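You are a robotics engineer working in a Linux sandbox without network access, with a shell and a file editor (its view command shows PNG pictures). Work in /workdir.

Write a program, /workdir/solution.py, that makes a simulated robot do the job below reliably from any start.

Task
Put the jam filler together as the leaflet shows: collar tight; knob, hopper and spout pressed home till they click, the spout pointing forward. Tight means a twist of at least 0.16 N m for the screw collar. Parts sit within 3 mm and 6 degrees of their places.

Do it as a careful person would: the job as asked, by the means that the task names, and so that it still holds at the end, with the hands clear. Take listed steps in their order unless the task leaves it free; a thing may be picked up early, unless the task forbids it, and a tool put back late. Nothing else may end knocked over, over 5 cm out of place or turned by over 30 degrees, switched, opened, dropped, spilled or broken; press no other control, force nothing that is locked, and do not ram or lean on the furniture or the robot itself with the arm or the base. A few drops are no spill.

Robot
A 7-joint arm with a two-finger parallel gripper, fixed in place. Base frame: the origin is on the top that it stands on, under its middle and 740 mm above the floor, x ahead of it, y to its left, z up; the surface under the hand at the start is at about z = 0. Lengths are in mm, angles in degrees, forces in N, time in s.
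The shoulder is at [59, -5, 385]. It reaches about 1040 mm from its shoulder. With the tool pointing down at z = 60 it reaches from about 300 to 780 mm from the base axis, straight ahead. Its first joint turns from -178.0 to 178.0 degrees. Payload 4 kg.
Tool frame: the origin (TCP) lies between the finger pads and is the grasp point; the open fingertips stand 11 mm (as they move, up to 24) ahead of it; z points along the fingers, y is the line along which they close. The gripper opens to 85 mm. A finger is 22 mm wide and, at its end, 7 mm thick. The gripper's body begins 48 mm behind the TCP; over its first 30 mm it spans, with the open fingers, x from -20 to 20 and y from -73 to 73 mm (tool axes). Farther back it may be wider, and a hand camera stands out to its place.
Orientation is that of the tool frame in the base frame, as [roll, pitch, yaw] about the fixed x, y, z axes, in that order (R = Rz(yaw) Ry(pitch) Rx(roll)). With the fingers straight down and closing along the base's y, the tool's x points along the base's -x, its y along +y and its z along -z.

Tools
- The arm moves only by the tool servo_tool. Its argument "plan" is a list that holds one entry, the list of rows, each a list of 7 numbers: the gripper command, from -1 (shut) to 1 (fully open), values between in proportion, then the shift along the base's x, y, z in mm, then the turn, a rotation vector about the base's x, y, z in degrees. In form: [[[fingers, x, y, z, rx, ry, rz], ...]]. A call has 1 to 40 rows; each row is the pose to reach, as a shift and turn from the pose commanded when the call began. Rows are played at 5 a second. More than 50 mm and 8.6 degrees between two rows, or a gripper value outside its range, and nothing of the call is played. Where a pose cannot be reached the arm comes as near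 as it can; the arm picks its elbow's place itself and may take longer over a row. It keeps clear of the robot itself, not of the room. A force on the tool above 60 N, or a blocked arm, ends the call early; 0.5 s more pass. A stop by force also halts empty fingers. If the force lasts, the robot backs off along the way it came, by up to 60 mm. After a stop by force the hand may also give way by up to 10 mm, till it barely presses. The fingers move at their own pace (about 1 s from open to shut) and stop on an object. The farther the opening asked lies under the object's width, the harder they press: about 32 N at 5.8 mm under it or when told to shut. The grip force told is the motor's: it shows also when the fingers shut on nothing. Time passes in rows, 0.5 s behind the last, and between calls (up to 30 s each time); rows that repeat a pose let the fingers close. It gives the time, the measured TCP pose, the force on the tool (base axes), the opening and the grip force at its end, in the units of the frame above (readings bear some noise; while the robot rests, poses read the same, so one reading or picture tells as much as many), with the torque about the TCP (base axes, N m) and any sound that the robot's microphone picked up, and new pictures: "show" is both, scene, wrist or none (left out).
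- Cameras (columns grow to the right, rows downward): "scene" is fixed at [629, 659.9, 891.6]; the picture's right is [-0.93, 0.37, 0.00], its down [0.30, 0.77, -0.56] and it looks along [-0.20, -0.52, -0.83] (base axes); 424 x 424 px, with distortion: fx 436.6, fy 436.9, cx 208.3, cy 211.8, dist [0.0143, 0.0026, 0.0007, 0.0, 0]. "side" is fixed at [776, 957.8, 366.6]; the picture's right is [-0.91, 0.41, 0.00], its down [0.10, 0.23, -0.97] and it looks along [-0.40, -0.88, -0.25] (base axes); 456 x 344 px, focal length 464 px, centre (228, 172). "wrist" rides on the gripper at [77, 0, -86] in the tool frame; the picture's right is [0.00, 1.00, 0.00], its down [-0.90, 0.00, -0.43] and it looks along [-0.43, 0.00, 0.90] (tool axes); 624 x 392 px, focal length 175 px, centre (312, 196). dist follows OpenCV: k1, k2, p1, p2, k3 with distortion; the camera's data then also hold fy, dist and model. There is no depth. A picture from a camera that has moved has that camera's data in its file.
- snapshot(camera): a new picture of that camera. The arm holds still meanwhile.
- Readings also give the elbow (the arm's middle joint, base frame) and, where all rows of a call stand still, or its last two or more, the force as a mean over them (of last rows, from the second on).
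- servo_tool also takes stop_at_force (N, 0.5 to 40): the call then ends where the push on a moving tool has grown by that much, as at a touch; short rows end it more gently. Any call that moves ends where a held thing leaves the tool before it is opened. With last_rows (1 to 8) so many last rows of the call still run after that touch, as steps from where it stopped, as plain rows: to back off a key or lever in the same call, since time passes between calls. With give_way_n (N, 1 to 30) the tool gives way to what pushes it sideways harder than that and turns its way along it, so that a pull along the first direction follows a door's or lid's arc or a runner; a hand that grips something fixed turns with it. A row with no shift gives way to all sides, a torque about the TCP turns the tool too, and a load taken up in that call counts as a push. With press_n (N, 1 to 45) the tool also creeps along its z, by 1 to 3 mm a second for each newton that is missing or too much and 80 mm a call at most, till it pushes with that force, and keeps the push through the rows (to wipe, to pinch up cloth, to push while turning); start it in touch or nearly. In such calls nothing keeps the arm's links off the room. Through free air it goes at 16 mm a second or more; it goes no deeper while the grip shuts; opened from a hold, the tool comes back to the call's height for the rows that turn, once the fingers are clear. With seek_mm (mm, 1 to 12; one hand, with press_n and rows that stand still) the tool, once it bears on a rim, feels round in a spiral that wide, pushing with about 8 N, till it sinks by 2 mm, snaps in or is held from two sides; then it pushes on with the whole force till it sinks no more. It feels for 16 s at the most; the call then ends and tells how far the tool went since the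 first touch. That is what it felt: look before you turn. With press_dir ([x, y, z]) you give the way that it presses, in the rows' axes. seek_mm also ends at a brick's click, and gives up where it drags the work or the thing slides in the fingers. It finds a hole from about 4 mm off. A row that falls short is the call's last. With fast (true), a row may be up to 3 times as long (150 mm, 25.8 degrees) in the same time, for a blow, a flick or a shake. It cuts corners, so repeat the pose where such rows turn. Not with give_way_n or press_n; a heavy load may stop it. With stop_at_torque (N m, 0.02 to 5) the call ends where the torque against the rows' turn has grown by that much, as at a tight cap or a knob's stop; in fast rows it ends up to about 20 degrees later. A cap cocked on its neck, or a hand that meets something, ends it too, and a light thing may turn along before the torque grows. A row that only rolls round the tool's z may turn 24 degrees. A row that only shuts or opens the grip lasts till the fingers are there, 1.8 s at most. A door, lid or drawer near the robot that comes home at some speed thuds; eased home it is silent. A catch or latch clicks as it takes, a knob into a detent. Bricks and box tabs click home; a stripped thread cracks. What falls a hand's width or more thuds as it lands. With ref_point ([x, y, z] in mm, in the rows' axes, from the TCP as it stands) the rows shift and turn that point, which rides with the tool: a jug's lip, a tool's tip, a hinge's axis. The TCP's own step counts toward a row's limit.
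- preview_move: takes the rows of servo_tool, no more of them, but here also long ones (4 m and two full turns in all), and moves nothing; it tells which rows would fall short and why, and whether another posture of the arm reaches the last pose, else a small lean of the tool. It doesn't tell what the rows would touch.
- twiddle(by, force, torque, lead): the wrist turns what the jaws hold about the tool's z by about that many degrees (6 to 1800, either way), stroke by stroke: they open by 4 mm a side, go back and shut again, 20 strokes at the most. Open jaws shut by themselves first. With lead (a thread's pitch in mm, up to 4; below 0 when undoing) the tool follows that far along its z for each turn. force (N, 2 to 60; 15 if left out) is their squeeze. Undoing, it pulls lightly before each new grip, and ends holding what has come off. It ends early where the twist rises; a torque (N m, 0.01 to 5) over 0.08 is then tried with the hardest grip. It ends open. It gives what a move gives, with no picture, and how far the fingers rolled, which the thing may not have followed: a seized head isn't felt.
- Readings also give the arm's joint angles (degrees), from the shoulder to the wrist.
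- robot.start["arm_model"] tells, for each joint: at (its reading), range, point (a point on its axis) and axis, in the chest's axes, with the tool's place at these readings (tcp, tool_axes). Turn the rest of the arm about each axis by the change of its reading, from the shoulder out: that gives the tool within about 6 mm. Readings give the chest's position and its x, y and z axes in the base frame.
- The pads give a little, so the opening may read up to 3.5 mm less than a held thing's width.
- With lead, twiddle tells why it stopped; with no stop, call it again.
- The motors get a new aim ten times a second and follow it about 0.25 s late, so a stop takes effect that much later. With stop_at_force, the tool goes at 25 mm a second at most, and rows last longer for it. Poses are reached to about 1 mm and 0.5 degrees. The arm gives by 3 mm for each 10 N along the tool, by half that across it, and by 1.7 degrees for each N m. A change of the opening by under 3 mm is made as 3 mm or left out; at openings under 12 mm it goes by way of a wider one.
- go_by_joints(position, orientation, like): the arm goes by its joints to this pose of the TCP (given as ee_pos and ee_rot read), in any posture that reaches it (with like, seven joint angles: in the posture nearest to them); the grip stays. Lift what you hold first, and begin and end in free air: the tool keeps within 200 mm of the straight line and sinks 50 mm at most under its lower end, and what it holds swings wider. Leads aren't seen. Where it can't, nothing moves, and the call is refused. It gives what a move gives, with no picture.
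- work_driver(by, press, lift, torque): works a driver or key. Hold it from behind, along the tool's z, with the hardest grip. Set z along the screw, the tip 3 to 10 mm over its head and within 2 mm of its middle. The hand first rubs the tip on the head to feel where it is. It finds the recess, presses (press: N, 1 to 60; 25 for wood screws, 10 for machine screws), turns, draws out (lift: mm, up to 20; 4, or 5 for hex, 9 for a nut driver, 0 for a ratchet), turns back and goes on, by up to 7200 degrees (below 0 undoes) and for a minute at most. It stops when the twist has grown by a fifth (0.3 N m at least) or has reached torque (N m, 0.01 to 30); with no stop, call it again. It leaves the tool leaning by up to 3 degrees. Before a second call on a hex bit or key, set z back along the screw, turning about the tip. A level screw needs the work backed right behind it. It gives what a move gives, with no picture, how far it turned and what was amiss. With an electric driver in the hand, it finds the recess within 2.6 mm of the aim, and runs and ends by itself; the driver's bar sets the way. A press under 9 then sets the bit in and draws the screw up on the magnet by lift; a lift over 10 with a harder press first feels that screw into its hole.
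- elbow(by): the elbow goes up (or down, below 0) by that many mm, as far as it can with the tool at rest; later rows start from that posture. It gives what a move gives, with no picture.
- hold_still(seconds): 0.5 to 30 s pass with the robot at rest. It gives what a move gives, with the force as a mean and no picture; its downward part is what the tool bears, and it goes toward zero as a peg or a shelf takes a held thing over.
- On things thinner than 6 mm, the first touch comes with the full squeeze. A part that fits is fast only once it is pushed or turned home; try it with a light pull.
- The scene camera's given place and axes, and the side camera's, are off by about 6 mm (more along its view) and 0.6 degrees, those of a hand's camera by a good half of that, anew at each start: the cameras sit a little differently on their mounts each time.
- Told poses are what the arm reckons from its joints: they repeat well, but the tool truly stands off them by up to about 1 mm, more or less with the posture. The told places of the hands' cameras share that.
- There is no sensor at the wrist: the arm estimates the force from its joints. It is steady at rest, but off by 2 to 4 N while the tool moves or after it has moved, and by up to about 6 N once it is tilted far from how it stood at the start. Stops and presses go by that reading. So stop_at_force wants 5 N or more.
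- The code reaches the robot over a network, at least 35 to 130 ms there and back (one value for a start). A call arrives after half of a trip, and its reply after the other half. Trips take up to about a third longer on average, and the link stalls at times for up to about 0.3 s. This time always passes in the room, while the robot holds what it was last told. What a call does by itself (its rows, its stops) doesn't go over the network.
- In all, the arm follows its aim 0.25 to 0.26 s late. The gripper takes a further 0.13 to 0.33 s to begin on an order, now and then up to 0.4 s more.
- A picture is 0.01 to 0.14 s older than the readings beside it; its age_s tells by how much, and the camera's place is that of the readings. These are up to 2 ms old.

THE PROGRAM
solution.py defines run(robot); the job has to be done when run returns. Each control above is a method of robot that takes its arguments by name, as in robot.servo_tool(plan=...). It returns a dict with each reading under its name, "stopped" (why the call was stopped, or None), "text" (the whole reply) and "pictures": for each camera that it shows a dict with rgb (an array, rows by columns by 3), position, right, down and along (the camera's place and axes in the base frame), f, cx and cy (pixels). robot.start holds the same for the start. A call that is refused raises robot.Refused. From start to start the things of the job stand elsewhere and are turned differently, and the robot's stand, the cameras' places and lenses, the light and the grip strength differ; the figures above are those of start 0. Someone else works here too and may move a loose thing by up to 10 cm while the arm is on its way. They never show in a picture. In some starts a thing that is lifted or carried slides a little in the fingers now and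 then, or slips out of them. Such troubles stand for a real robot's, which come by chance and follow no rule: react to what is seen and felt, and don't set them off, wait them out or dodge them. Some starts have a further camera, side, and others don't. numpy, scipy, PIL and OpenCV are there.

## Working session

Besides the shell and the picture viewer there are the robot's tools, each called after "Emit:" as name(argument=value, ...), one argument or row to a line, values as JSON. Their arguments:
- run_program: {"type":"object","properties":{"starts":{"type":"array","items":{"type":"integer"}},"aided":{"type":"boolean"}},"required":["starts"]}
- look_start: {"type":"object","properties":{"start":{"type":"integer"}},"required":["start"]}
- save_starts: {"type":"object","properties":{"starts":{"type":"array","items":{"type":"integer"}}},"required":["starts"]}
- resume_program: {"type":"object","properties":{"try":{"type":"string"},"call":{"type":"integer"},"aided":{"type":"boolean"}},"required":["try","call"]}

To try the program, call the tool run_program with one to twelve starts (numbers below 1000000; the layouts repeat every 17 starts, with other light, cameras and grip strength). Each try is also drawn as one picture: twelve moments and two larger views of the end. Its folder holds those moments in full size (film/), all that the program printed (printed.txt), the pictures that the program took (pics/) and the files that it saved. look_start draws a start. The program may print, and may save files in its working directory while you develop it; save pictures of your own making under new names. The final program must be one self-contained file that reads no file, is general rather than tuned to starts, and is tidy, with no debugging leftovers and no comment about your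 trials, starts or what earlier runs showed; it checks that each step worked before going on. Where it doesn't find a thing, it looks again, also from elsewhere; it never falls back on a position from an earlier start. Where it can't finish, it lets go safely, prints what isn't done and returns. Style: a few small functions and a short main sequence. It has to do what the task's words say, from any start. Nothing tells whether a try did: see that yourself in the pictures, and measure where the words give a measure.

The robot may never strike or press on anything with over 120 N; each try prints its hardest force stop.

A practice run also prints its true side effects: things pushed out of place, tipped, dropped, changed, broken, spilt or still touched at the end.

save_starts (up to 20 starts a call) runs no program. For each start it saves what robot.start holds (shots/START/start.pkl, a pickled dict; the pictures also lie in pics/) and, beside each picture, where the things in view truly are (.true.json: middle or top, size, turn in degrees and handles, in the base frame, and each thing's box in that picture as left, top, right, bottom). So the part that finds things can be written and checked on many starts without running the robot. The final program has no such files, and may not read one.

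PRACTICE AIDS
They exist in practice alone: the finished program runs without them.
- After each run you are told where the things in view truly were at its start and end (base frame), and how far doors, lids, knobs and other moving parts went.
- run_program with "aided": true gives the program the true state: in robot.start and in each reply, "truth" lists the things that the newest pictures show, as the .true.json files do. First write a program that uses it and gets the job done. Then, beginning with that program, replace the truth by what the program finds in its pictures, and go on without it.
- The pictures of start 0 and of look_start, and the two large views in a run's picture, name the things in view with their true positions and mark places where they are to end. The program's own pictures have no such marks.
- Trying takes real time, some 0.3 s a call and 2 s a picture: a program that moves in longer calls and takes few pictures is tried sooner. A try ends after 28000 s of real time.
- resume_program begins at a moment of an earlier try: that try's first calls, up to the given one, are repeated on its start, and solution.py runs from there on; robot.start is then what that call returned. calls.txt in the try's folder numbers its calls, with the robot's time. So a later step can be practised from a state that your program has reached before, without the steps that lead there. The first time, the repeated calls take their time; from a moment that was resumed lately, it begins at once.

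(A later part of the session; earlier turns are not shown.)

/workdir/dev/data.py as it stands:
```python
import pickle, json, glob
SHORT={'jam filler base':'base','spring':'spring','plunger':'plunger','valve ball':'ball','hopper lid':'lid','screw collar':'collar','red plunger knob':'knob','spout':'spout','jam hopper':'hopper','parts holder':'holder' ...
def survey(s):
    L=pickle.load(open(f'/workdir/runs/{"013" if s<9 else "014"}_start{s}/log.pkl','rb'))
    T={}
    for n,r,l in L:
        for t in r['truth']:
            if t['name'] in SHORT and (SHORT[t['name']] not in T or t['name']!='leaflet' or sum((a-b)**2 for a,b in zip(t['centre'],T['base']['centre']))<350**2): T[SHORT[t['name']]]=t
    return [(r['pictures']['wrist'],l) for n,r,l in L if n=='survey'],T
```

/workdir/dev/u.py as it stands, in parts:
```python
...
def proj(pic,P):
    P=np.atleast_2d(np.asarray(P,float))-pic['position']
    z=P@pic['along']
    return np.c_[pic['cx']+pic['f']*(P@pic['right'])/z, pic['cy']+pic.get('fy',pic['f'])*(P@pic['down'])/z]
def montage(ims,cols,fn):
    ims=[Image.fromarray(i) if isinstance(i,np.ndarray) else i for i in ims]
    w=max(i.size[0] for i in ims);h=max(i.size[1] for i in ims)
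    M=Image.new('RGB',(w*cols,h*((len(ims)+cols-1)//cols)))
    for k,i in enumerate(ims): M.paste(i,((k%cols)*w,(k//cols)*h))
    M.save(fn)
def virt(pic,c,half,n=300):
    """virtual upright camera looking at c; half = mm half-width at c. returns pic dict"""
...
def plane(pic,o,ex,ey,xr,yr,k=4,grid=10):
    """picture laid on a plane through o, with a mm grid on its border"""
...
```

View /workdir/v/a.png

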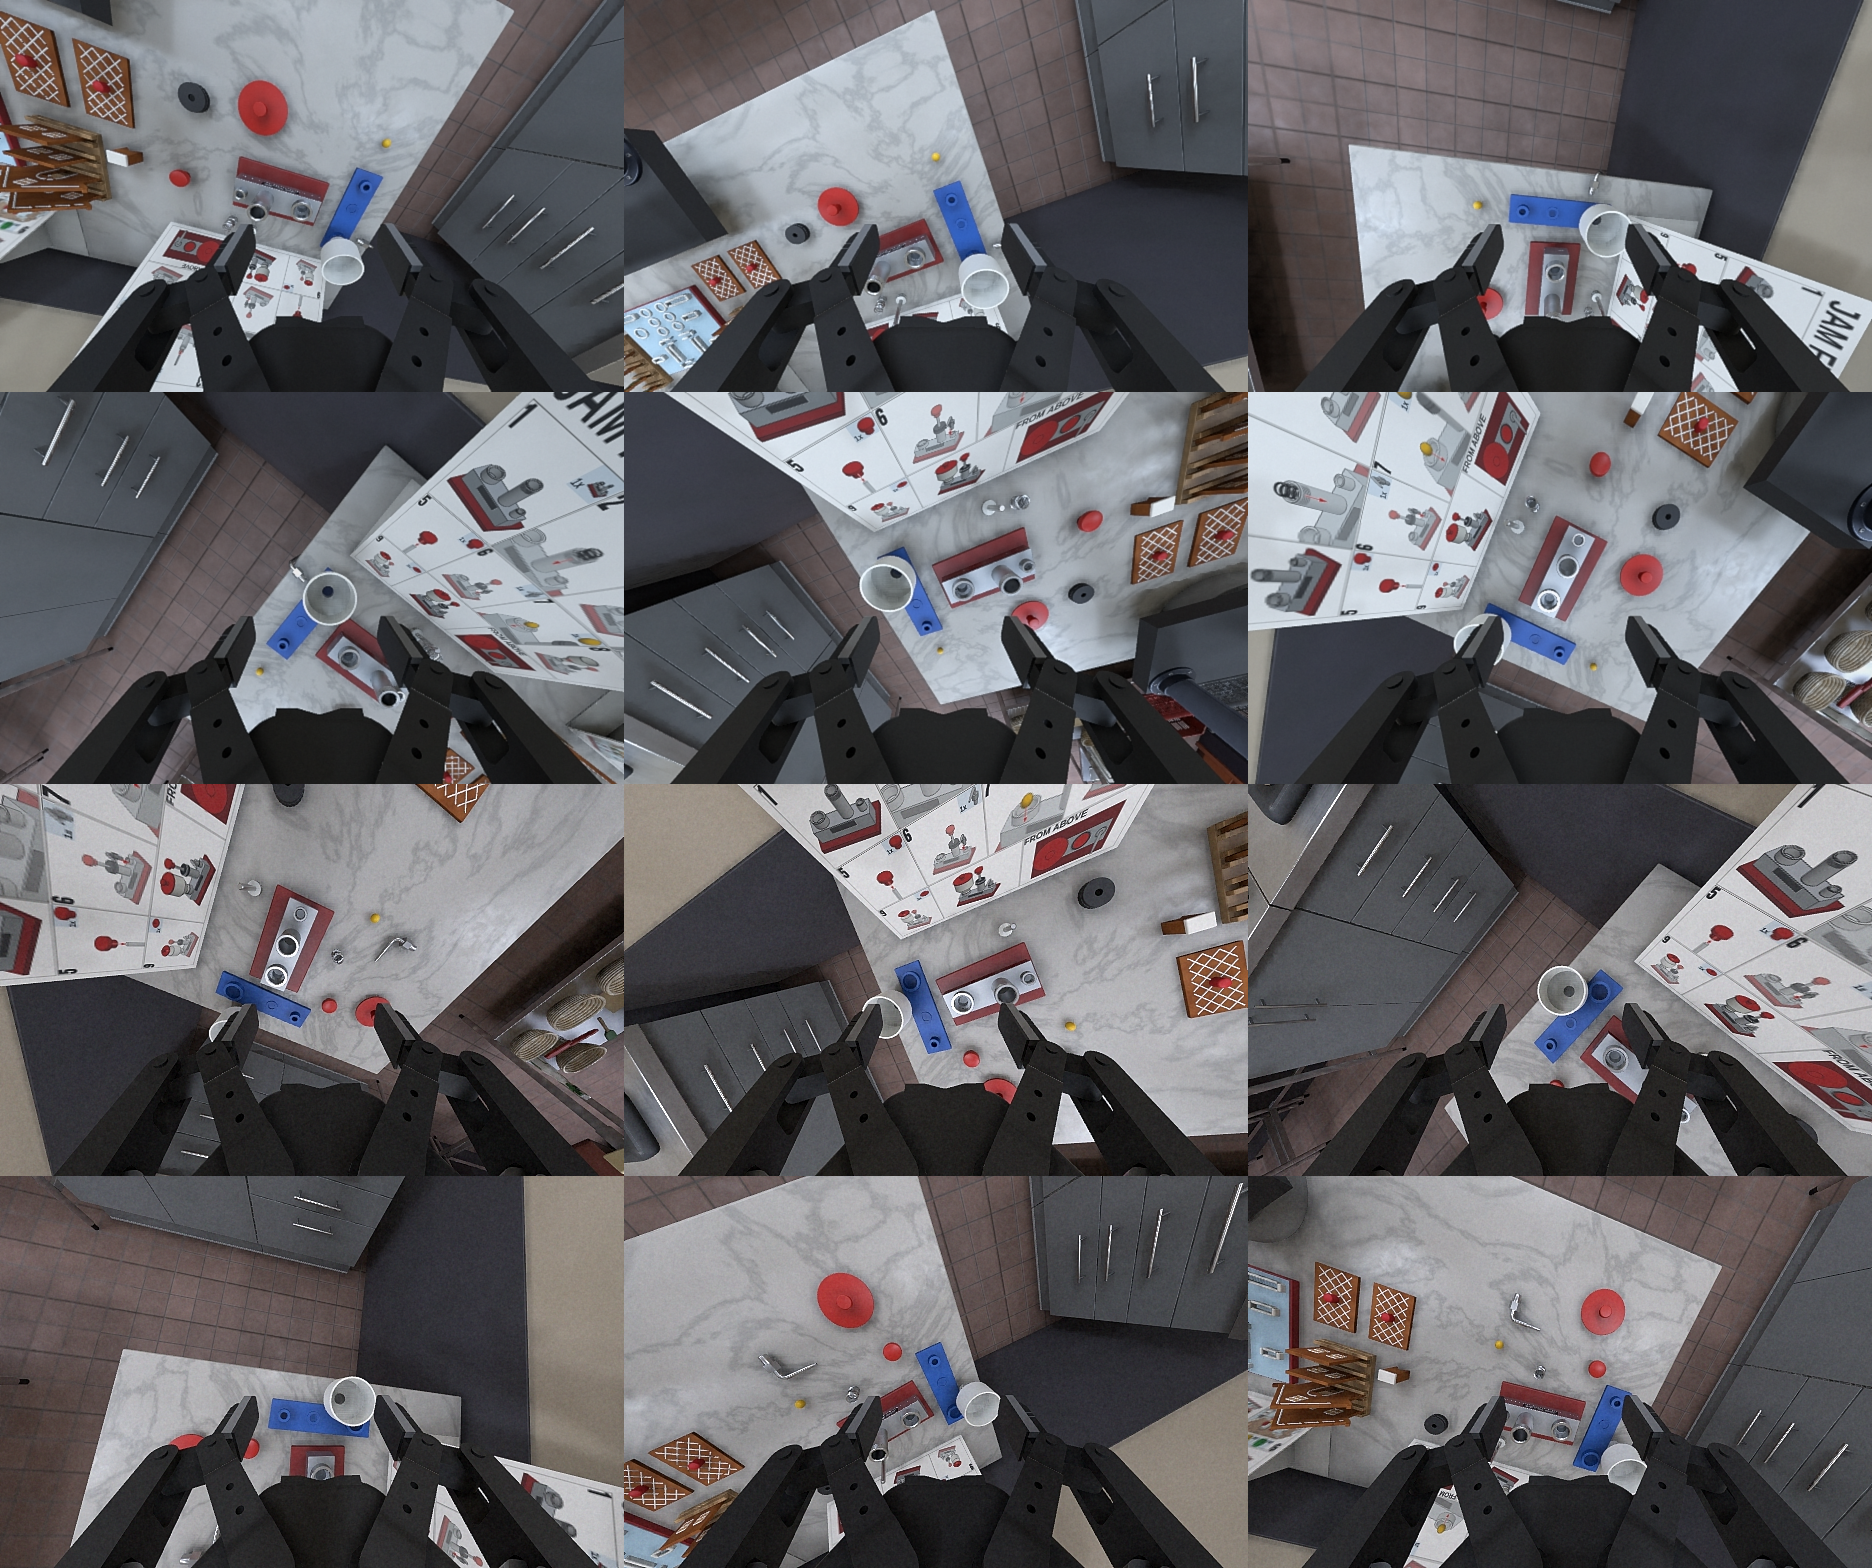

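```bash
cd /workdir
cat > src/a_geometry.py <<'EOF'
"""Puts the jam filler together: spring, plunger, collar, knob, spout, ball, hopper, lid.

Lengths are in mm, angles in degrees, forces in N. A pose is a 4 x 4 matrix.
"""
import cv2
import numpy as np
from scipy.optimize import least_squares
from scipy.spatial import cKDTree
from scipy.spatial.transform import Rotation

X, Y, Z = np.eye(3)


# ---------------------------------------------------------------- geometry

def unit(v):
    return v / np.maximum(np.linalg.norm(v, axis=-1, keepdims=True), 1e-9)


def wrap(angle):
    return (angle + 180) % 360 - 180


def bearing(v):
    return np.degrees(np.arctan2(v[1], v[0]))


def angle_between(a, b):
    return np.degrees(np.arccos(np.clip(unit(a) @ unit(b), -1, 1)))


def turn(rotation_vector):
    return Rotation.from_rotvec(rotation_vector, degrees=True).as_matrix()


def rotation_vector(matrix):
    return Rotation.from_matrix(matrix).as_rotvec(degrees=True)


def pose(position=(0, 0, 0), axes=np.eye(3)):
    matrix = np.eye(4)
    matrix[:3, :3], matrix[:3, 3] = axes, position
    return matrix


def moved(frame, shift):
    return pose(frame[:3, 3] + shift, frame[:3, :3])


def to_world(frame, points):
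    return np.asarray(points, float) @ frame[:3, :3].T + frame[:3, 3]


def to_local(frame, points):
    return (points - frame[:3, 3]) @ frame[:3, :3]


def spaced(a, b, step):
    """Points about step apart between a and b."""
    count = max(2, int(np.linalg.norm(b - a) / step))
    return a + np.outer((np.arange(count) + 0.5) / count, b - a)


def circle(radius, z, x=0.0, corners=None):
    """The sides of a level polygon, as pairs of points."""
    count = corners or int(np.clip(radius * 1.5, 12, 40))
    angles = np.linspace(0, 2 * np.pi, count + 1)
    radius = radius if corners else radius / np.cos(np.pi / count)
    points = np.c_[x + radius * np.sin(angles), radius * np.cos(angles), np.full(count + 1, z)]
    return list(zip(points, points[1:]))


def rectangle(x, y, z):
    points = np.array([[x, y, z], [-x, y, z], [-x, -y, z], [x, -y, z], [x, y, z]], float)
    return list(zip(points, points[1:]))


def post(z0, z1, r0, r1=None, x=0.0):
    return np.array([x, 0.0, z0]), np.array([x, 0.0, z1]), r0, r1 or r0


class Shape:
    """A rigid thing: cones (end, end, radius, radius), blocks (half x, half y, z, z), sharp edges."""

    def __init__(self, cones=(), blocks=(), edges=(), cores=()):
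        self.cones, self.blocks, self.cores = list(cones), list(blocks), list(cores)
        runs = [spaced(a, b, 5) if np.linalg.norm(b - a) > 10 else [(a + b) / 2] for a, b in edges]
        self.points = np.concatenate(runs + [np.zeros((0, 3))])
        self.tangents = np.array([unit(b - a) for (a, b), run in zip(edges, runs) for _ in run]).reshape(-1, 3)

    def distance(self, points):
        """Signed distance of points, in the thing's own frame, from its surface."""
        parts = []
        for a, b, r0, r1 in self.cones + self.cores:
            length = np.linalg.norm(b - a)
            along = (points - a) @ (b - a) / length
            across = np.sqrt(np.maximum(((points - a) ** 2).sum(-1) - along ** 2, 0))
            parts.append([across - r0 - (r1 - r0) * np.clip(along / length, 0, 1), abs(along - length / 2) - length / 2])
        for x, y, z0, z1 in self.blocks:
            parts.append([abs(points[..., 0]) - x, abs(points[..., 1]) - y, abs(points[..., 2] - (z0 + z1) / 2) - (z1 - z0) / 2])
        return np.min([np.linalg.norm(np.maximum(p, 0), axis=0) + np.minimum(np.max(p, 0), 0) for p in parts], 0)

    def outline(self, eye):
        """Points and tangents of the edges and silhouettes that face an eye."""
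        points, tangents = [self.points], [self.tangents]
        for a, b, r0, r1 in self.cones:
            axis = unit(b - a)
            toward = eye - a - axis * ((eye - a) @ axis)
            slant = min(r0 / np.linalg.norm(toward), 1)
            for side in (-1, 1):
                out = unit(toward) * slant + side * np.cross(axis, unit(toward)) * np.sqrt(1 - slant ** 2)
                seen = max(np.linalg.norm(np.cross(axis, unit(eye - a))), 0.1)
                points.append(spaced(a + r0 * out, b + r1 * out, 3 / seen))
                tangents.append(np.tile(unit(b - a + (r1 - r0) * out), (len(points[-1]), 1)))
        points, tangents = np.concatenate(points), np.concatenate(tangents)
        clear = ~self.hides(points, eye)
        return points[clear], tangents[clear]

    def hides(self, points, eye):
        steps = np.geomspace(1.5, 130, 18)[:, None, None]
        return (self.distance(points + steps * unit(eye - points)) < -0.4).any(0)


def lathe(*posts, rings=()):
    """A turned part, from posts (z, z, radius[, radius]) and the rings (radius, z) that show on it."""
    return Shape([post(*p) for p in posts], edges=[side for ring in rings for side in circle(*ring)])


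def spout_shape():
    bend = np.array([[0, 0, 33], [0, 0, 44], [0, -2.9, 51.1], [0, -10, 54], [0, -35, 54], [0, -64.5, 54]], float)
    radii = [4, 4, 4, 4, 4, 2.3]
    low, high = circle(11.55, 17, corners=6), circle(11.55, 33, corners=6)
    return Shape([post(0, 17, 7)] + list(zip(bend, bend[1:], radii, radii[1:])), cores=[post(17, 33, 10.3)],
                 edges=circle(6.5, 0) + low + high + [(a[0], b[0]) for a, b in zip(low, high)])


# Places on the filler's base, whose front faces its -y: x, and z of the mouth.
HOPPER_SOCKET, BARREL, SPOUT_SOCKET = (-56, 60), (24, 105), (72, 60)

SHAPES = {
    "base": Shape([post(44, 60, 23, x=-56), post(44, 105, 18.5, x=24), post(44, 60, 12, x=72)],
                  [(100, 60, 0, 10), (90, 26.5, 10, 44)],
                  rectangle(100, 60, 10) + rectangle(90, 26.5, 44) + circle(23, 60, -56) + circle(17, 60, -56)
                  + circle(18.5, 105, 24) + circle(14.5, 105, 24) + circle(12, 60, 72) + circle(7.7, 60, 72)),
    "holder": Shape(blocks=[(32, 115, 0, 10)], edges=rectangle(32, 115, 10) + rectangle(32, 115, 0)),
    "spring": lathe((0, 36, 11), rings=[(11, 36), (8.5, 36), (11, 0)]),
    "plunger": lathe((0, 12, 13), (12, 84, 5), rings=[(13, 0), (13, 12), (4.5, 84)]),
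    "collar": lathe((0, 17, 24), rings=[(24.3, 0), (23.5, 17), (5.8, 17)]),
    "knob": lathe((0, 14, 11), (14, 27, 19), rings=[(11, 0), (19, 15), (18.5, 27)]),
    "spout": spout_shape(),
    "ball": lathe((2.6, 9, 6.4, 9.3), (9, 15.4, 9.3, 6.4), rings=[(8.5, 12), (8.5, 6)]),
    "hopper": lathe((0, 16, 16), (16, 50, 20, 44.5), (50, 100, 44.5), rings=[(44.5, 100), (41, 100), (44.5, 50)]),
    "lid": lathe((0, 7, 39), (7, 11, 46), (11, 34, 12), rings=[(46, 7), (46, 11), (12, 34)]),
}


# ---------------------------------------------------------------- the hand

def fingertip(gap):
    """How far the fingertips stand ahead of the TCP at an opening."""
    return np.sqrt(57 ** 2 - (gap / 2 - 5.9) ** 2) - 32.7


def bar(start, end, thickness, half_width):
    """Points along a link that runs from start to end in the tool's y-z plane."""
    a, b = np.array([0, *start], float), np.array([0, *end], float)
    across = np.cross(X, unit(b - a)) * thickness / 2
    line = np.linspace(a, b, int(np.linalg.norm(b - a) / 9) + 2)
    return np.concatenate([line + s * across + x * half_width * X for s in (-1, 1) for x in (-1, 0, 1)])


def finger_links(gap):
    """The convex pieces of both fingers, in the tool frame."""
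    y, z = gap / 2, fingertip(gap)
    pieces = [bar((y + 3.5, z), (y + 3.5, z - 37.5), 7, 11),
              bar((y + 10, z - 7), (y + 10, z - 40), 7, 8),
              bar((y + 3, z - 46), (y + 30, z - 46), 13, 13.5),
              bar((y + 7, z - 46), (13, -84), 12, 19.5),
              bar((y + 25, z - 46), (56 + gap / 8, -84), 13, 13.5)]
    return pieces + [piece * [1, -1, 1] for piece in pieces]


def hand_body():
    """Points on the palm, the wrist and the cameras, in the tool frame."""
    rings = [side[0] for z in range(-80, -340, -28) for side in circle(42 if z > -200 else 50, z, corners=10)]
    boxes = [bar((-30, -63), (30, -63), 30, 20), bar((-18, -95), (18, -95), 36, 21) + 83 * X,
             bar((-18, -100), (18, -100), 40, 9) - 44 * X, bar((-48, -148), (48, -148), 36, 28) + 68 * X]
    return np.concatenate([rings] + boxes)


HAND_BODY = hand_body()
EOF
cat > src/b_vision.py <<'EOF'


# ---------------------------------------------------------------- pictures

class View:
    """A picture with its camera's place. fix corrects that place (shift, turn, in the camera's axes)."""

    def __init__(self, picture, tool=None, gap=None, fix=np.zeros(6)):
        self.picture, self.rgb, self.tool, self.gap = picture, picture["rgb"], tool, gap
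        self.focal = np.array([picture["f"], picture.get("fy", picture["f"])])
        self.middle = np.array([picture["cx"], picture["cy"]]) - 0.5
        self.fields = {}
        self.correct(fix)

    def correct(self, fix):
        axes = np.c_[self.picture["right"], self.picture["down"], self.picture["along"]]
        self.eye, self.axes = self.picture["position"] + axes @ fix[:3], axes @ turn(fix[3:])
        hand = np.zeros(self.rgb.shape[:2], np.uint8)
        if self.tool is not None:
            for piece in finger_links(self.gap) + [bar((-38, -68), (38, -68), 40, 24)]:
                cv2.fillConvexPoly(hand, cv2.convexHull(self.project(to_world(self.tool, piece)).round().astype(np.int32)), 1)
        self.free = 1 - cv2.dilate(hand, np.ones((5, 5) if fix.any() else (17, 17), np.uint8)).astype(np.float32)

    def project(self, points):
        local = (points - self.eye) @ self.axes
        return self.middle + self.focal * local[..., :2] / np.maximum(local[..., 2:], 1)

    def rays(self, pixels):
        return unit(np.c_[(pixels - self.middle) / self.focal, np.ones(len(pixels))] @ self.axes.T)

    def sample(self, image, points):
        """An image's values where a 2D array of points shows; 0 outside of the picture."""
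        return cv2.remap(image, self.project(points).astype(np.float32), None, cv2.INTER_LINEAR)

    def edges(self, blur):
        """Edge strength times (cos, sin) of twice the edge normal's angle."""
        if blur not in self.fields:
            image = cv2.GaussianBlur(np.sqrt(self.rgb.astype(np.float32)), (0, 0), 0.6)
            dx, dy = cv2.Scharr(image, -1, 1, 0) / 32, cv2.Scharr(image, -1, 0, 1) / 32
            field = np.dstack([(dx * dx - dy * dy).mean(2), 2 * (dx * dy).mean(2)])
            strength = np.sqrt(np.linalg.norm(field, axis=2, keepdims=True)) + 1e-6
            field = field / strength / (strength + 0.5) * self.free[..., None]
            self.fields[blur] = cv2.GaussianBlur(field, (0, 0), blur) if blur else field
        return self.fields[blur]


def feature_matches(views):
    """For pairs of views, the pixels in which both show the same spot."""
    sift, found, pairs = cv2.SIFT_create(contrastThreshold=0.012), [], []
    for view in views:
        keys, words = sift.detectAndCompute(cv2.cvtColor(view.rgb, cv2.COLOR_RGB2GRAY), view.free.astype(np.uint8))
        found.append((np.array([key.pt for key in keys]) - 0.25, words))
    for i, j in zip(*np.triu_indices(len(views), 1)):
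        best = [(m.queryIdx, m.trainIdx) for m, n in cv2.BFMatcher().knnMatch(found[i][1], found[j][1], k=2)
                if m.distance < 0.75 * n.distance]
        if best and np.linalg.norm(views[i].eye - views[j].eye) > 40:
            first, second = np.array(best).T
            pairs.append((views[i], views[j], found[i][0][first], found[j][0][second]))
    return pairs


def triangulate(pairs, fix=np.zeros(6)):
    """Where the matched rays meet, by how many pixels they miss, and the sine between them."""
    rows = []
    for one, other, pixels, other_pixels in pairs:
        (p, a), (q, b) = [(v.eye + v.axes @ fix[:3], v.rays(uv) @ v.axes @ turn(fix[3:]).T @ v.axes.T)
                          for v, uv in ((one, pixels), (other, other_pixels))]
        normal, line = np.cross(a, b), unit(q - p)
        miss = one.focal[0] * (normal @ line) / np.sqrt((np.cross(a, line) ** 2 + np.cross(b, line) ** 2).sum(1))
        depth = (np.cross(q - p, b) * normal).sum(1) / np.maximum((normal ** 2).sum(1), 1e-9)
        rows.append(np.c_[p + a * depth[:, None], np.where(depth > 80, miss, 99), np.linalg.norm(normal, axis=1)])
    rows = np.concatenate(rows)
    return rows[:, :3], rows[:, 3], rows[:, 4]


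def calibrate(pairs):
    """The correction of the hand camera's place that makes matched rays meet, the top's spots at z = 0."""
    def misses(fix, good, on_top):
        points, miss, sine = triangulate(pairs, fix)
        return np.r_[miss[good], (points[:, 2] * sine)[on_top] * 0.3, fix / [4, 4, 4, 0.4, 0.4, 0.4] * 0.3]

    fix = np.zeros(6)
    for limit, band in ((5, 0), (1.5, 4), (1, 2.5)):
        points, miss, sine = triangulate(pairs, fix)
        good = abs(miss) < limit
        on_top = good & (abs(points[:, 2]) < band)
        fix = least_squares(misses, fix, loss="cauchy", f_scale=0.4, args=(good, on_top)).x
    return fix
EOF
cat > dev/load.py <<'EOF'
import sys,glob,pickle,time
sys.path.insert(0,'/workdir/dev')
from data import *
from u import montage
for f in sorted(glob.glob('/workdir/src/*.py')): exec(compile(open(f).read(),f,'exec'))
def toolof(l): return pose(l['ee_pos'],Rotation.from_euler('xyz',l['ee_rot'],degrees=True).as_matrix())
def draw(view,items,c,half=60,n=300):
    import u
    p=dict(rgb=view.rgb,position=view.eye,right=view.axes[:,0],down=view.axes[:,1],along=view.axes[:,2],f=view.focal[0],cx=view.middle[0]+.5,cy=view.middle[1]+.5)
    v=u.virt(p,c,half,n); im=v['rgb'].copy()
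    for k,(sh,T) in enumerate(items):
        P,_=sh.outline(to_local(T,view.eye))
        for q in u.proj(v,to_world(T,P)): cv2.circle(im,(int(q[0]*8),int(q[1]*8)),6,[(0,255,0),(255,0,255),(255,255,0)][k%3],-1,cv2.LINE_AA,3)
    return im
EOF
cat > dev/t1.py <<'EOF'
exec(open('/workdir/dev/load.py').read())
F={}
for s in range(17):
    V,T=survey(s); t=time.time(); views=[View(p,toolof(l),l['finger_gap']) for p,l in V]
    pairs=feature_matches(views); fix=calibrate(pairs); F[s]=fix
    P,m,si=triangulate(pairs,fix); g=abs(m)<1
    print(s,fix.round(2),g.sum(),(g&(abs(P[:,2])<2.5)).sum(),np.median(abs(m[g])).round(2),round(time.time()-t,1))
pickle.dump(F,open('dev/fix.pkl','wb'))
L=pickle.load(open('runs/004_start2/log.pkl','rb')); ims=[]
for n,r,l in L[4:]:
    v=View(r['pictures']['wrist'],toolof(l),l['finger_gap'],F[2]); im=v.rgb.copy(); im[...,1]=np.where(v.free>0,im[...,1],im[...,1]//2+90); ims.append(im[170:])
montage(ims,3,'v/a.png')
EOF
python3 dev/t1.py
```

```text
0 [3.93 2.71 4.3  0.07 0.08 0.  ] 554 181 0.16 1.2
1 [-2.14  3.8  -0.05 -0.11  0.02  0.5 ] 450 211 0.15 0.8
2 [-2.   -1.59  4.31 -0.18  0.24 -0.15] 511 328 0.13 0.7
3 [-0.38  0.27 -8.06 -0.37  0.32  0.07] 806 232 0.12 1.1
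4 [-1.1  -0.54 -7.06  0.44 -0.01 -0.04] 750 361 0.14 1.1
5 [-3.14  2.04 -0.15  0.2  -0.01  0.05] 785 575 0.12 0.8
6 [ 3.33 -0.28  1.94  0.13 -0.05 -0.41] 425 124 0.17 1.0
7 [-4.14  3.62 -6.96  0.13  0.16  0.05] 292 135 0.19 0.8
8 [ 3.99  0.18 -5.79  0.09 -0.01 -0.14] 594 221 0.16 1.0
9 [-0.96 -2.74 -6.96 -0.15 -0.06  0.14] 858 454 0.12 1.0
10 [-0.98 -1.33  1.72 -0.09  0.18 -0.67] 670 419 0.12 0.8
11 [ 1.67  1.09  2.34 -0.13  0.1   0.05] 571 177 0.15 1.0
12 [-4.05 -1.73 -2.87 -0.21 -0.41 -0.21] 803 588 0.11 0.9
13 [-1.79  0.77  0.06 -0.14 -0.48  0.2 ] 646 392 0.13 0.8
14 [2.71 2.24 3.31 0.1  0.24 0.  ] 310 148 0.21 0.9
15 [ 0.96  0.47 -5.44  0.22 -0.19  0.04] 614 214 0.16 0.9
16 [ 1.04 -0.46 -0.03 -0.29  0.05  0.3 ] 767 332 0.14 0.9
```

View /workdir/v/a.png

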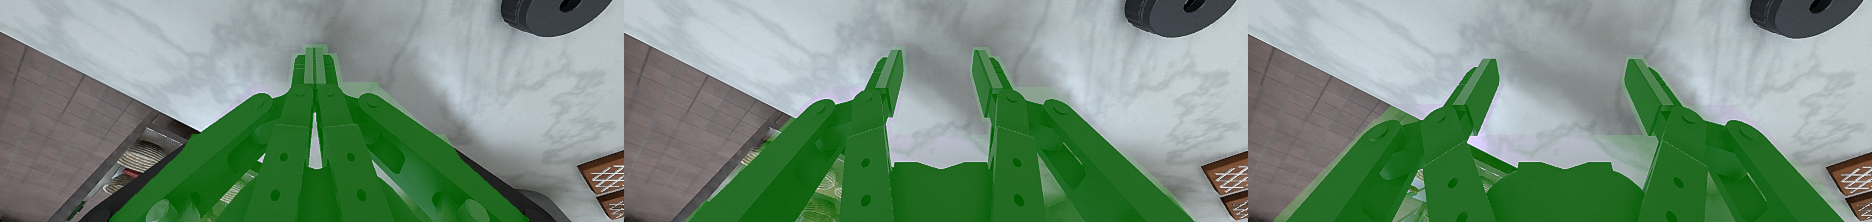

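```bash
cd /workdir && ls && cat src/a_geometry.py
```

```text
dev
pics
runs
shots
solution.py
src
start0
v
"""Puts the jam filler together: spring, plunger, collar, knob, spout, ball, hopper, lid.

Lengths are in mm, angles in degrees, forces in N. A pose is a 4 x 4 matrix.
"""
import cv2
import numpy as np
from scipy.optimize import least_squares
from scipy.spatial import cKDTree
from scipy.spatial.transform import Rotation

X, Y, Z = np.eye(3)


# ---------------------------------------------------------------- geometry

def unit(v):
    return v / np.maximum(np.linalg.norm(v, axis=-1, keepdims=True), 1e-9)


def wrap(angle):
    return (angle + 180) % 360 - 180


def bearing(v):
    return np.degrees(np.arctan2(v[1], v[0]))


def angle_between(a, b):
    return np.degrees(np.arccos(np.clip(unit(a) @ unit(b), -1, 1)))


def turn(rotation_vector):
    return Rotation.from_rotvec(rotation_vector, degrees=True).as_matrix()


def rotation_vector(matrix):
    return Rotation.from_matrix(matrix).as_rotvec(degrees=True)


def pose(position=(0, 0, 0), axes=np.eye(3)):
    matrix = np.eye(4)
    matrix[:3, :3], matrix[:3, 3] = axes, position
    return matrix


def moved(frame, shift):
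    return pose(frame[:3, 3] + shift, frame[:3, :3])


def to_world(frame, points):
    return np.asarray(points, float) @ frame[:3, :3].T + frame[:3, 3]


def to_local(frame, points):
    return (points - frame[:3, 3]) @ frame[:3, :3]


def spaced(a, b, step):
    """Points about step apart between a and b."""
    count = max(2, int(np.linalg.norm(b - a) / step))
    return a + np.outer((np.arange(count) + 0.5) / count, b - a)


def circle(radius, z, x=0.0, corners=None):
    """The sides of a level polygon, as pairs of points."""
    count = corners or int(np.clip(radius * 1.5, 12, 40))
    angles = np.linspace(0, 2 * np.pi, count + 1)
    radius = radius if corners else radius / np.cos(np.pi / count)
    points = np.c_[x + radius * np.sin(angles), radius * np.cos(angles), np.full(count + 1, z)]
    return list(zip(points, points[1:]))


def rectangle(x, y, z):
    points = np.array([[x, y, z], [-x, y, z], [-x, -y, z], [x, -y, z], [x, y, z]], float)
    return list(zip(points, points[1:]))


def post(z0, z1, r0, r1=None, x=0.0):
    return np.array([x, 0.0, z0]), np.array([x, 0.0, z1]), r0, r1 or r0


class Shape:
    """A rigid thing: cones (end, end, radius, radius), blocks (half x, half y, z, z), sharp edges."""

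    def __init__(self, cones=(), blocks=(), edges=(), cores=()):
        self.cones, self.blocks, self.cores = list(cones), list(blocks), list(cores)
        runs = [spaced(a, b, 5) if np.linalg.norm(b - a) > 10 else [(a + b) / 2] for a, b in edges]
        self.points = np.concatenate(runs + [np.zeros((0, 3))])
        self.tangents = np.array([unit(b - a) for (a, b), run in zip(edges, runs) for _ in run]).reshape(-1, 3)

    def distance(self, points):
        """Signed distance of points, in the thing's own frame, from its surface."""
        parts = []
        for a, b, r0, r1 in self.cones + self.cores:
            length = np.linalg.norm(b - a)
            along = (points - a) @ (b - a) / length
            across = np.sqrt(np.maximum(((points - a) ** 2).sum(-1) - along ** 2, 0))
            parts.append([across - r0 - (r1 - r0) * np.clip(along / length, 0, 1), abs(along - length / 2) - length / 2])
        for x, y, z0, z1 in self.blocks:
            parts.append([abs(points[..., 0]) - x, abs(points[..., 1]) - y, abs(points[..., 2] - (z0 + z1) / 2) - (z1 - z0) / 2])
        return np.min([np.linalg.norm(np.maximum(p, 0), axis=0) + np.minimum(np.max(p, 0), 0) for p in parts], 0)

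    def outline(self, eye):
        """Points and tangents of the edges and silhouettes that face an eye."""
        points, tangents = [self.points], [self.tangents]
        for a, b, r0, r1 in self.cones:
            axis = unit(b - a)
            toward = eye - a - axis * ((eye - a) @ axis)
            slant = min(r0 / np.linalg.norm(toward), 1)
            for side in (-1, 1):
                out = unit(toward) * slant + side * np.cross(axis, unit(toward)) * np.sqrt(1 - slant ** 2)
                seen = max(np.linalg.norm(np.cross(axis, unit(eye - a))), 0.1)
                points.append(spaced(a + r0 * out, b + r1 * out, 3 / seen))
                tangents.append(np.tile(unit(b - a + (r1 - r0) * out), (len(points[-1]), 1)))
        points, tangents = np.concatenate(points), np.concatenate(tangents)
        clear = ~self.hides(points, eye)
        return points[clear], tangents[clear]

    def hides(self, points, eye):
        steps = np.geomspace(1.5, 130, 18)[:, None, None]
        return (self.distance(points + steps * unit(eye - points)) < -0.4).any(0)


def lathe(*posts, rings=()):
    """A turned part, from posts (z, z, radius[, radius]) and the rings (radius, z) that show on it."""
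    return Shape([post(*p) for p in posts], edges=[side for ring in rings for side in circle(*ring)])


def spout_shape():
    bend = np.array([[0, 0, 33], [0, 0, 44], [0, -2.9, 51.1], [0, -10, 54], [0, -35, 54], [0, -64.5, 54]], float)
    radii = [4, 4, 4, 4, 4, 2.3]
    low, high = circle(11.55, 17, corners=6), circle(11.55, 33, corners=6)
    return Shape([post(0, 17, 7)] + list(zip(bend, bend[1:], radii, radii[1:])), cores=[post(17, 33, 10.3)],
                 edges=circle(6.5, 0) + low + high + [(a[0], b[0]) for a, b in zip(low, high)])


# Places on the filler's base, whose front faces its -y: x, and z of the mouth.
HOPPER_SOCKET, BARREL, SPOUT_SOCKET = (-56, 60), (24, 105), (72, 60)

SHAPES = {
    "base": Shape([post(44, 60, 23, x=-56), post(44, 105, 18.5, x=24), post(44, 60, 12, x=72)],
                  [(100, 60, 0, 10), (90, 26.5, 10, 44)],
                  rectangle(100, 60, 10) + rectangle(90, 26.5, 44) + circle(23, 60, -56) + circle(17, 60, -56)
                  + circle(18.5, 105, 24) + circle(14.5, 105, 24) + circle(12, 60, 72) + circle(7.7, 60, 72)),
    "holder": Shape(blocks=[(32, 115, 0, 10)], edges=rectangle(32, 115, 10) + rectangle(32, 115, 0)),
    "spring": lathe((0, 36, 11), rings=[(11, 36), (8.5, 36), (11, 0)]),
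    "plunger": lathe((0, 12, 13), (12, 84, 5), rings=[(13, 0), (13, 12), (4.5, 84)]),
    "collar": lathe((0, 17, 24), rings=[(24.3, 0), (23.5, 17), (5.8, 17)]),
    "knob": lathe((0, 14, 11), (14, 27, 19), rings=[(11, 0), (19, 15), (18.5, 27)]),
    "spout": spout_shape(),
    "ball": lathe((2.6, 9, 6.4, 9.3), (9, 15.4, 9.3, 6.4), rings=[(8.5, 12), (8.5, 6)]),
    "hopper": lathe((0, 16, 16), (16, 50, 20, 44.5), (50, 100, 44.5), rings=[(44.5, 100), (41, 100), (44.5, 50)]),
    "lid": lathe((0, 7, 39), (7, 11, 46), (11, 34, 12), rings=[(46, 7), (46, 11), (12, 34)]),
}


# ---------------------------------------------------------------- the hand

def fingertip(gap):
    """How far the fingertips stand ahead of the TCP at an opening."""
    return np.sqrt(57 ** 2 - (gap / 2 - 5.9) ** 2) - 32.7


def bar(start, end, thickness, half_width):
    """Points along a link that runs from start to end in the tool's y-z plane."""
    a, b = np.array([0, *start], float), np.array([0, *end], float)
    across = np.cross(X, unit(b - a)) * thickness / 2
    line = np.linspace(a, b, int(np.linalg.norm(b - a) / 9) + 2)
    return np.concatenate([line + s * across + x * half_width * X for s in (-1, 1) for x in (-1, 0, 1)])


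def finger_links(gap):
    """The convex pieces of both fingers, in the tool frame."""
    y, z = gap / 2, fingertip(gap)
    pieces = [bar((y + 3.5, z), (y + 3.5, z - 37.5), 7, 11),
              bar((y + 10, z - 7), (y + 10, z - 40), 7, 8),
              bar((y + 3, z - 46), (y + 30, z - 46), 13, 13.5),
              bar((y + 7, z - 46), (13, -84), 12, 19.5),
              bar((y + 25, z - 46), (56 + gap / 8, -84), 13, 13.5)]
    return pieces + [piece * [1, -1, 1] for piece in pieces]


def hand_body():
    """Points on the palm, the wrist and the cameras, in the tool frame."""
    rings = [side[0] for z in range(-80, -340, -28) for side in circle(42 if z > -200 else 50, z, corners=10)]
    boxes = [bar((-30, -63), (30, -63), 30, 20), bar((-18, -95), (18, -95), 36, 21) + 83 * X,
             bar((-18, -100), (18, -100), 40, 9) - 44 * X, bar((-48, -148), (48, -148), 36, 28) + 68 * X]
    return np.concatenate([rings] + boxes)


HAND_BODY = hand_body()
```

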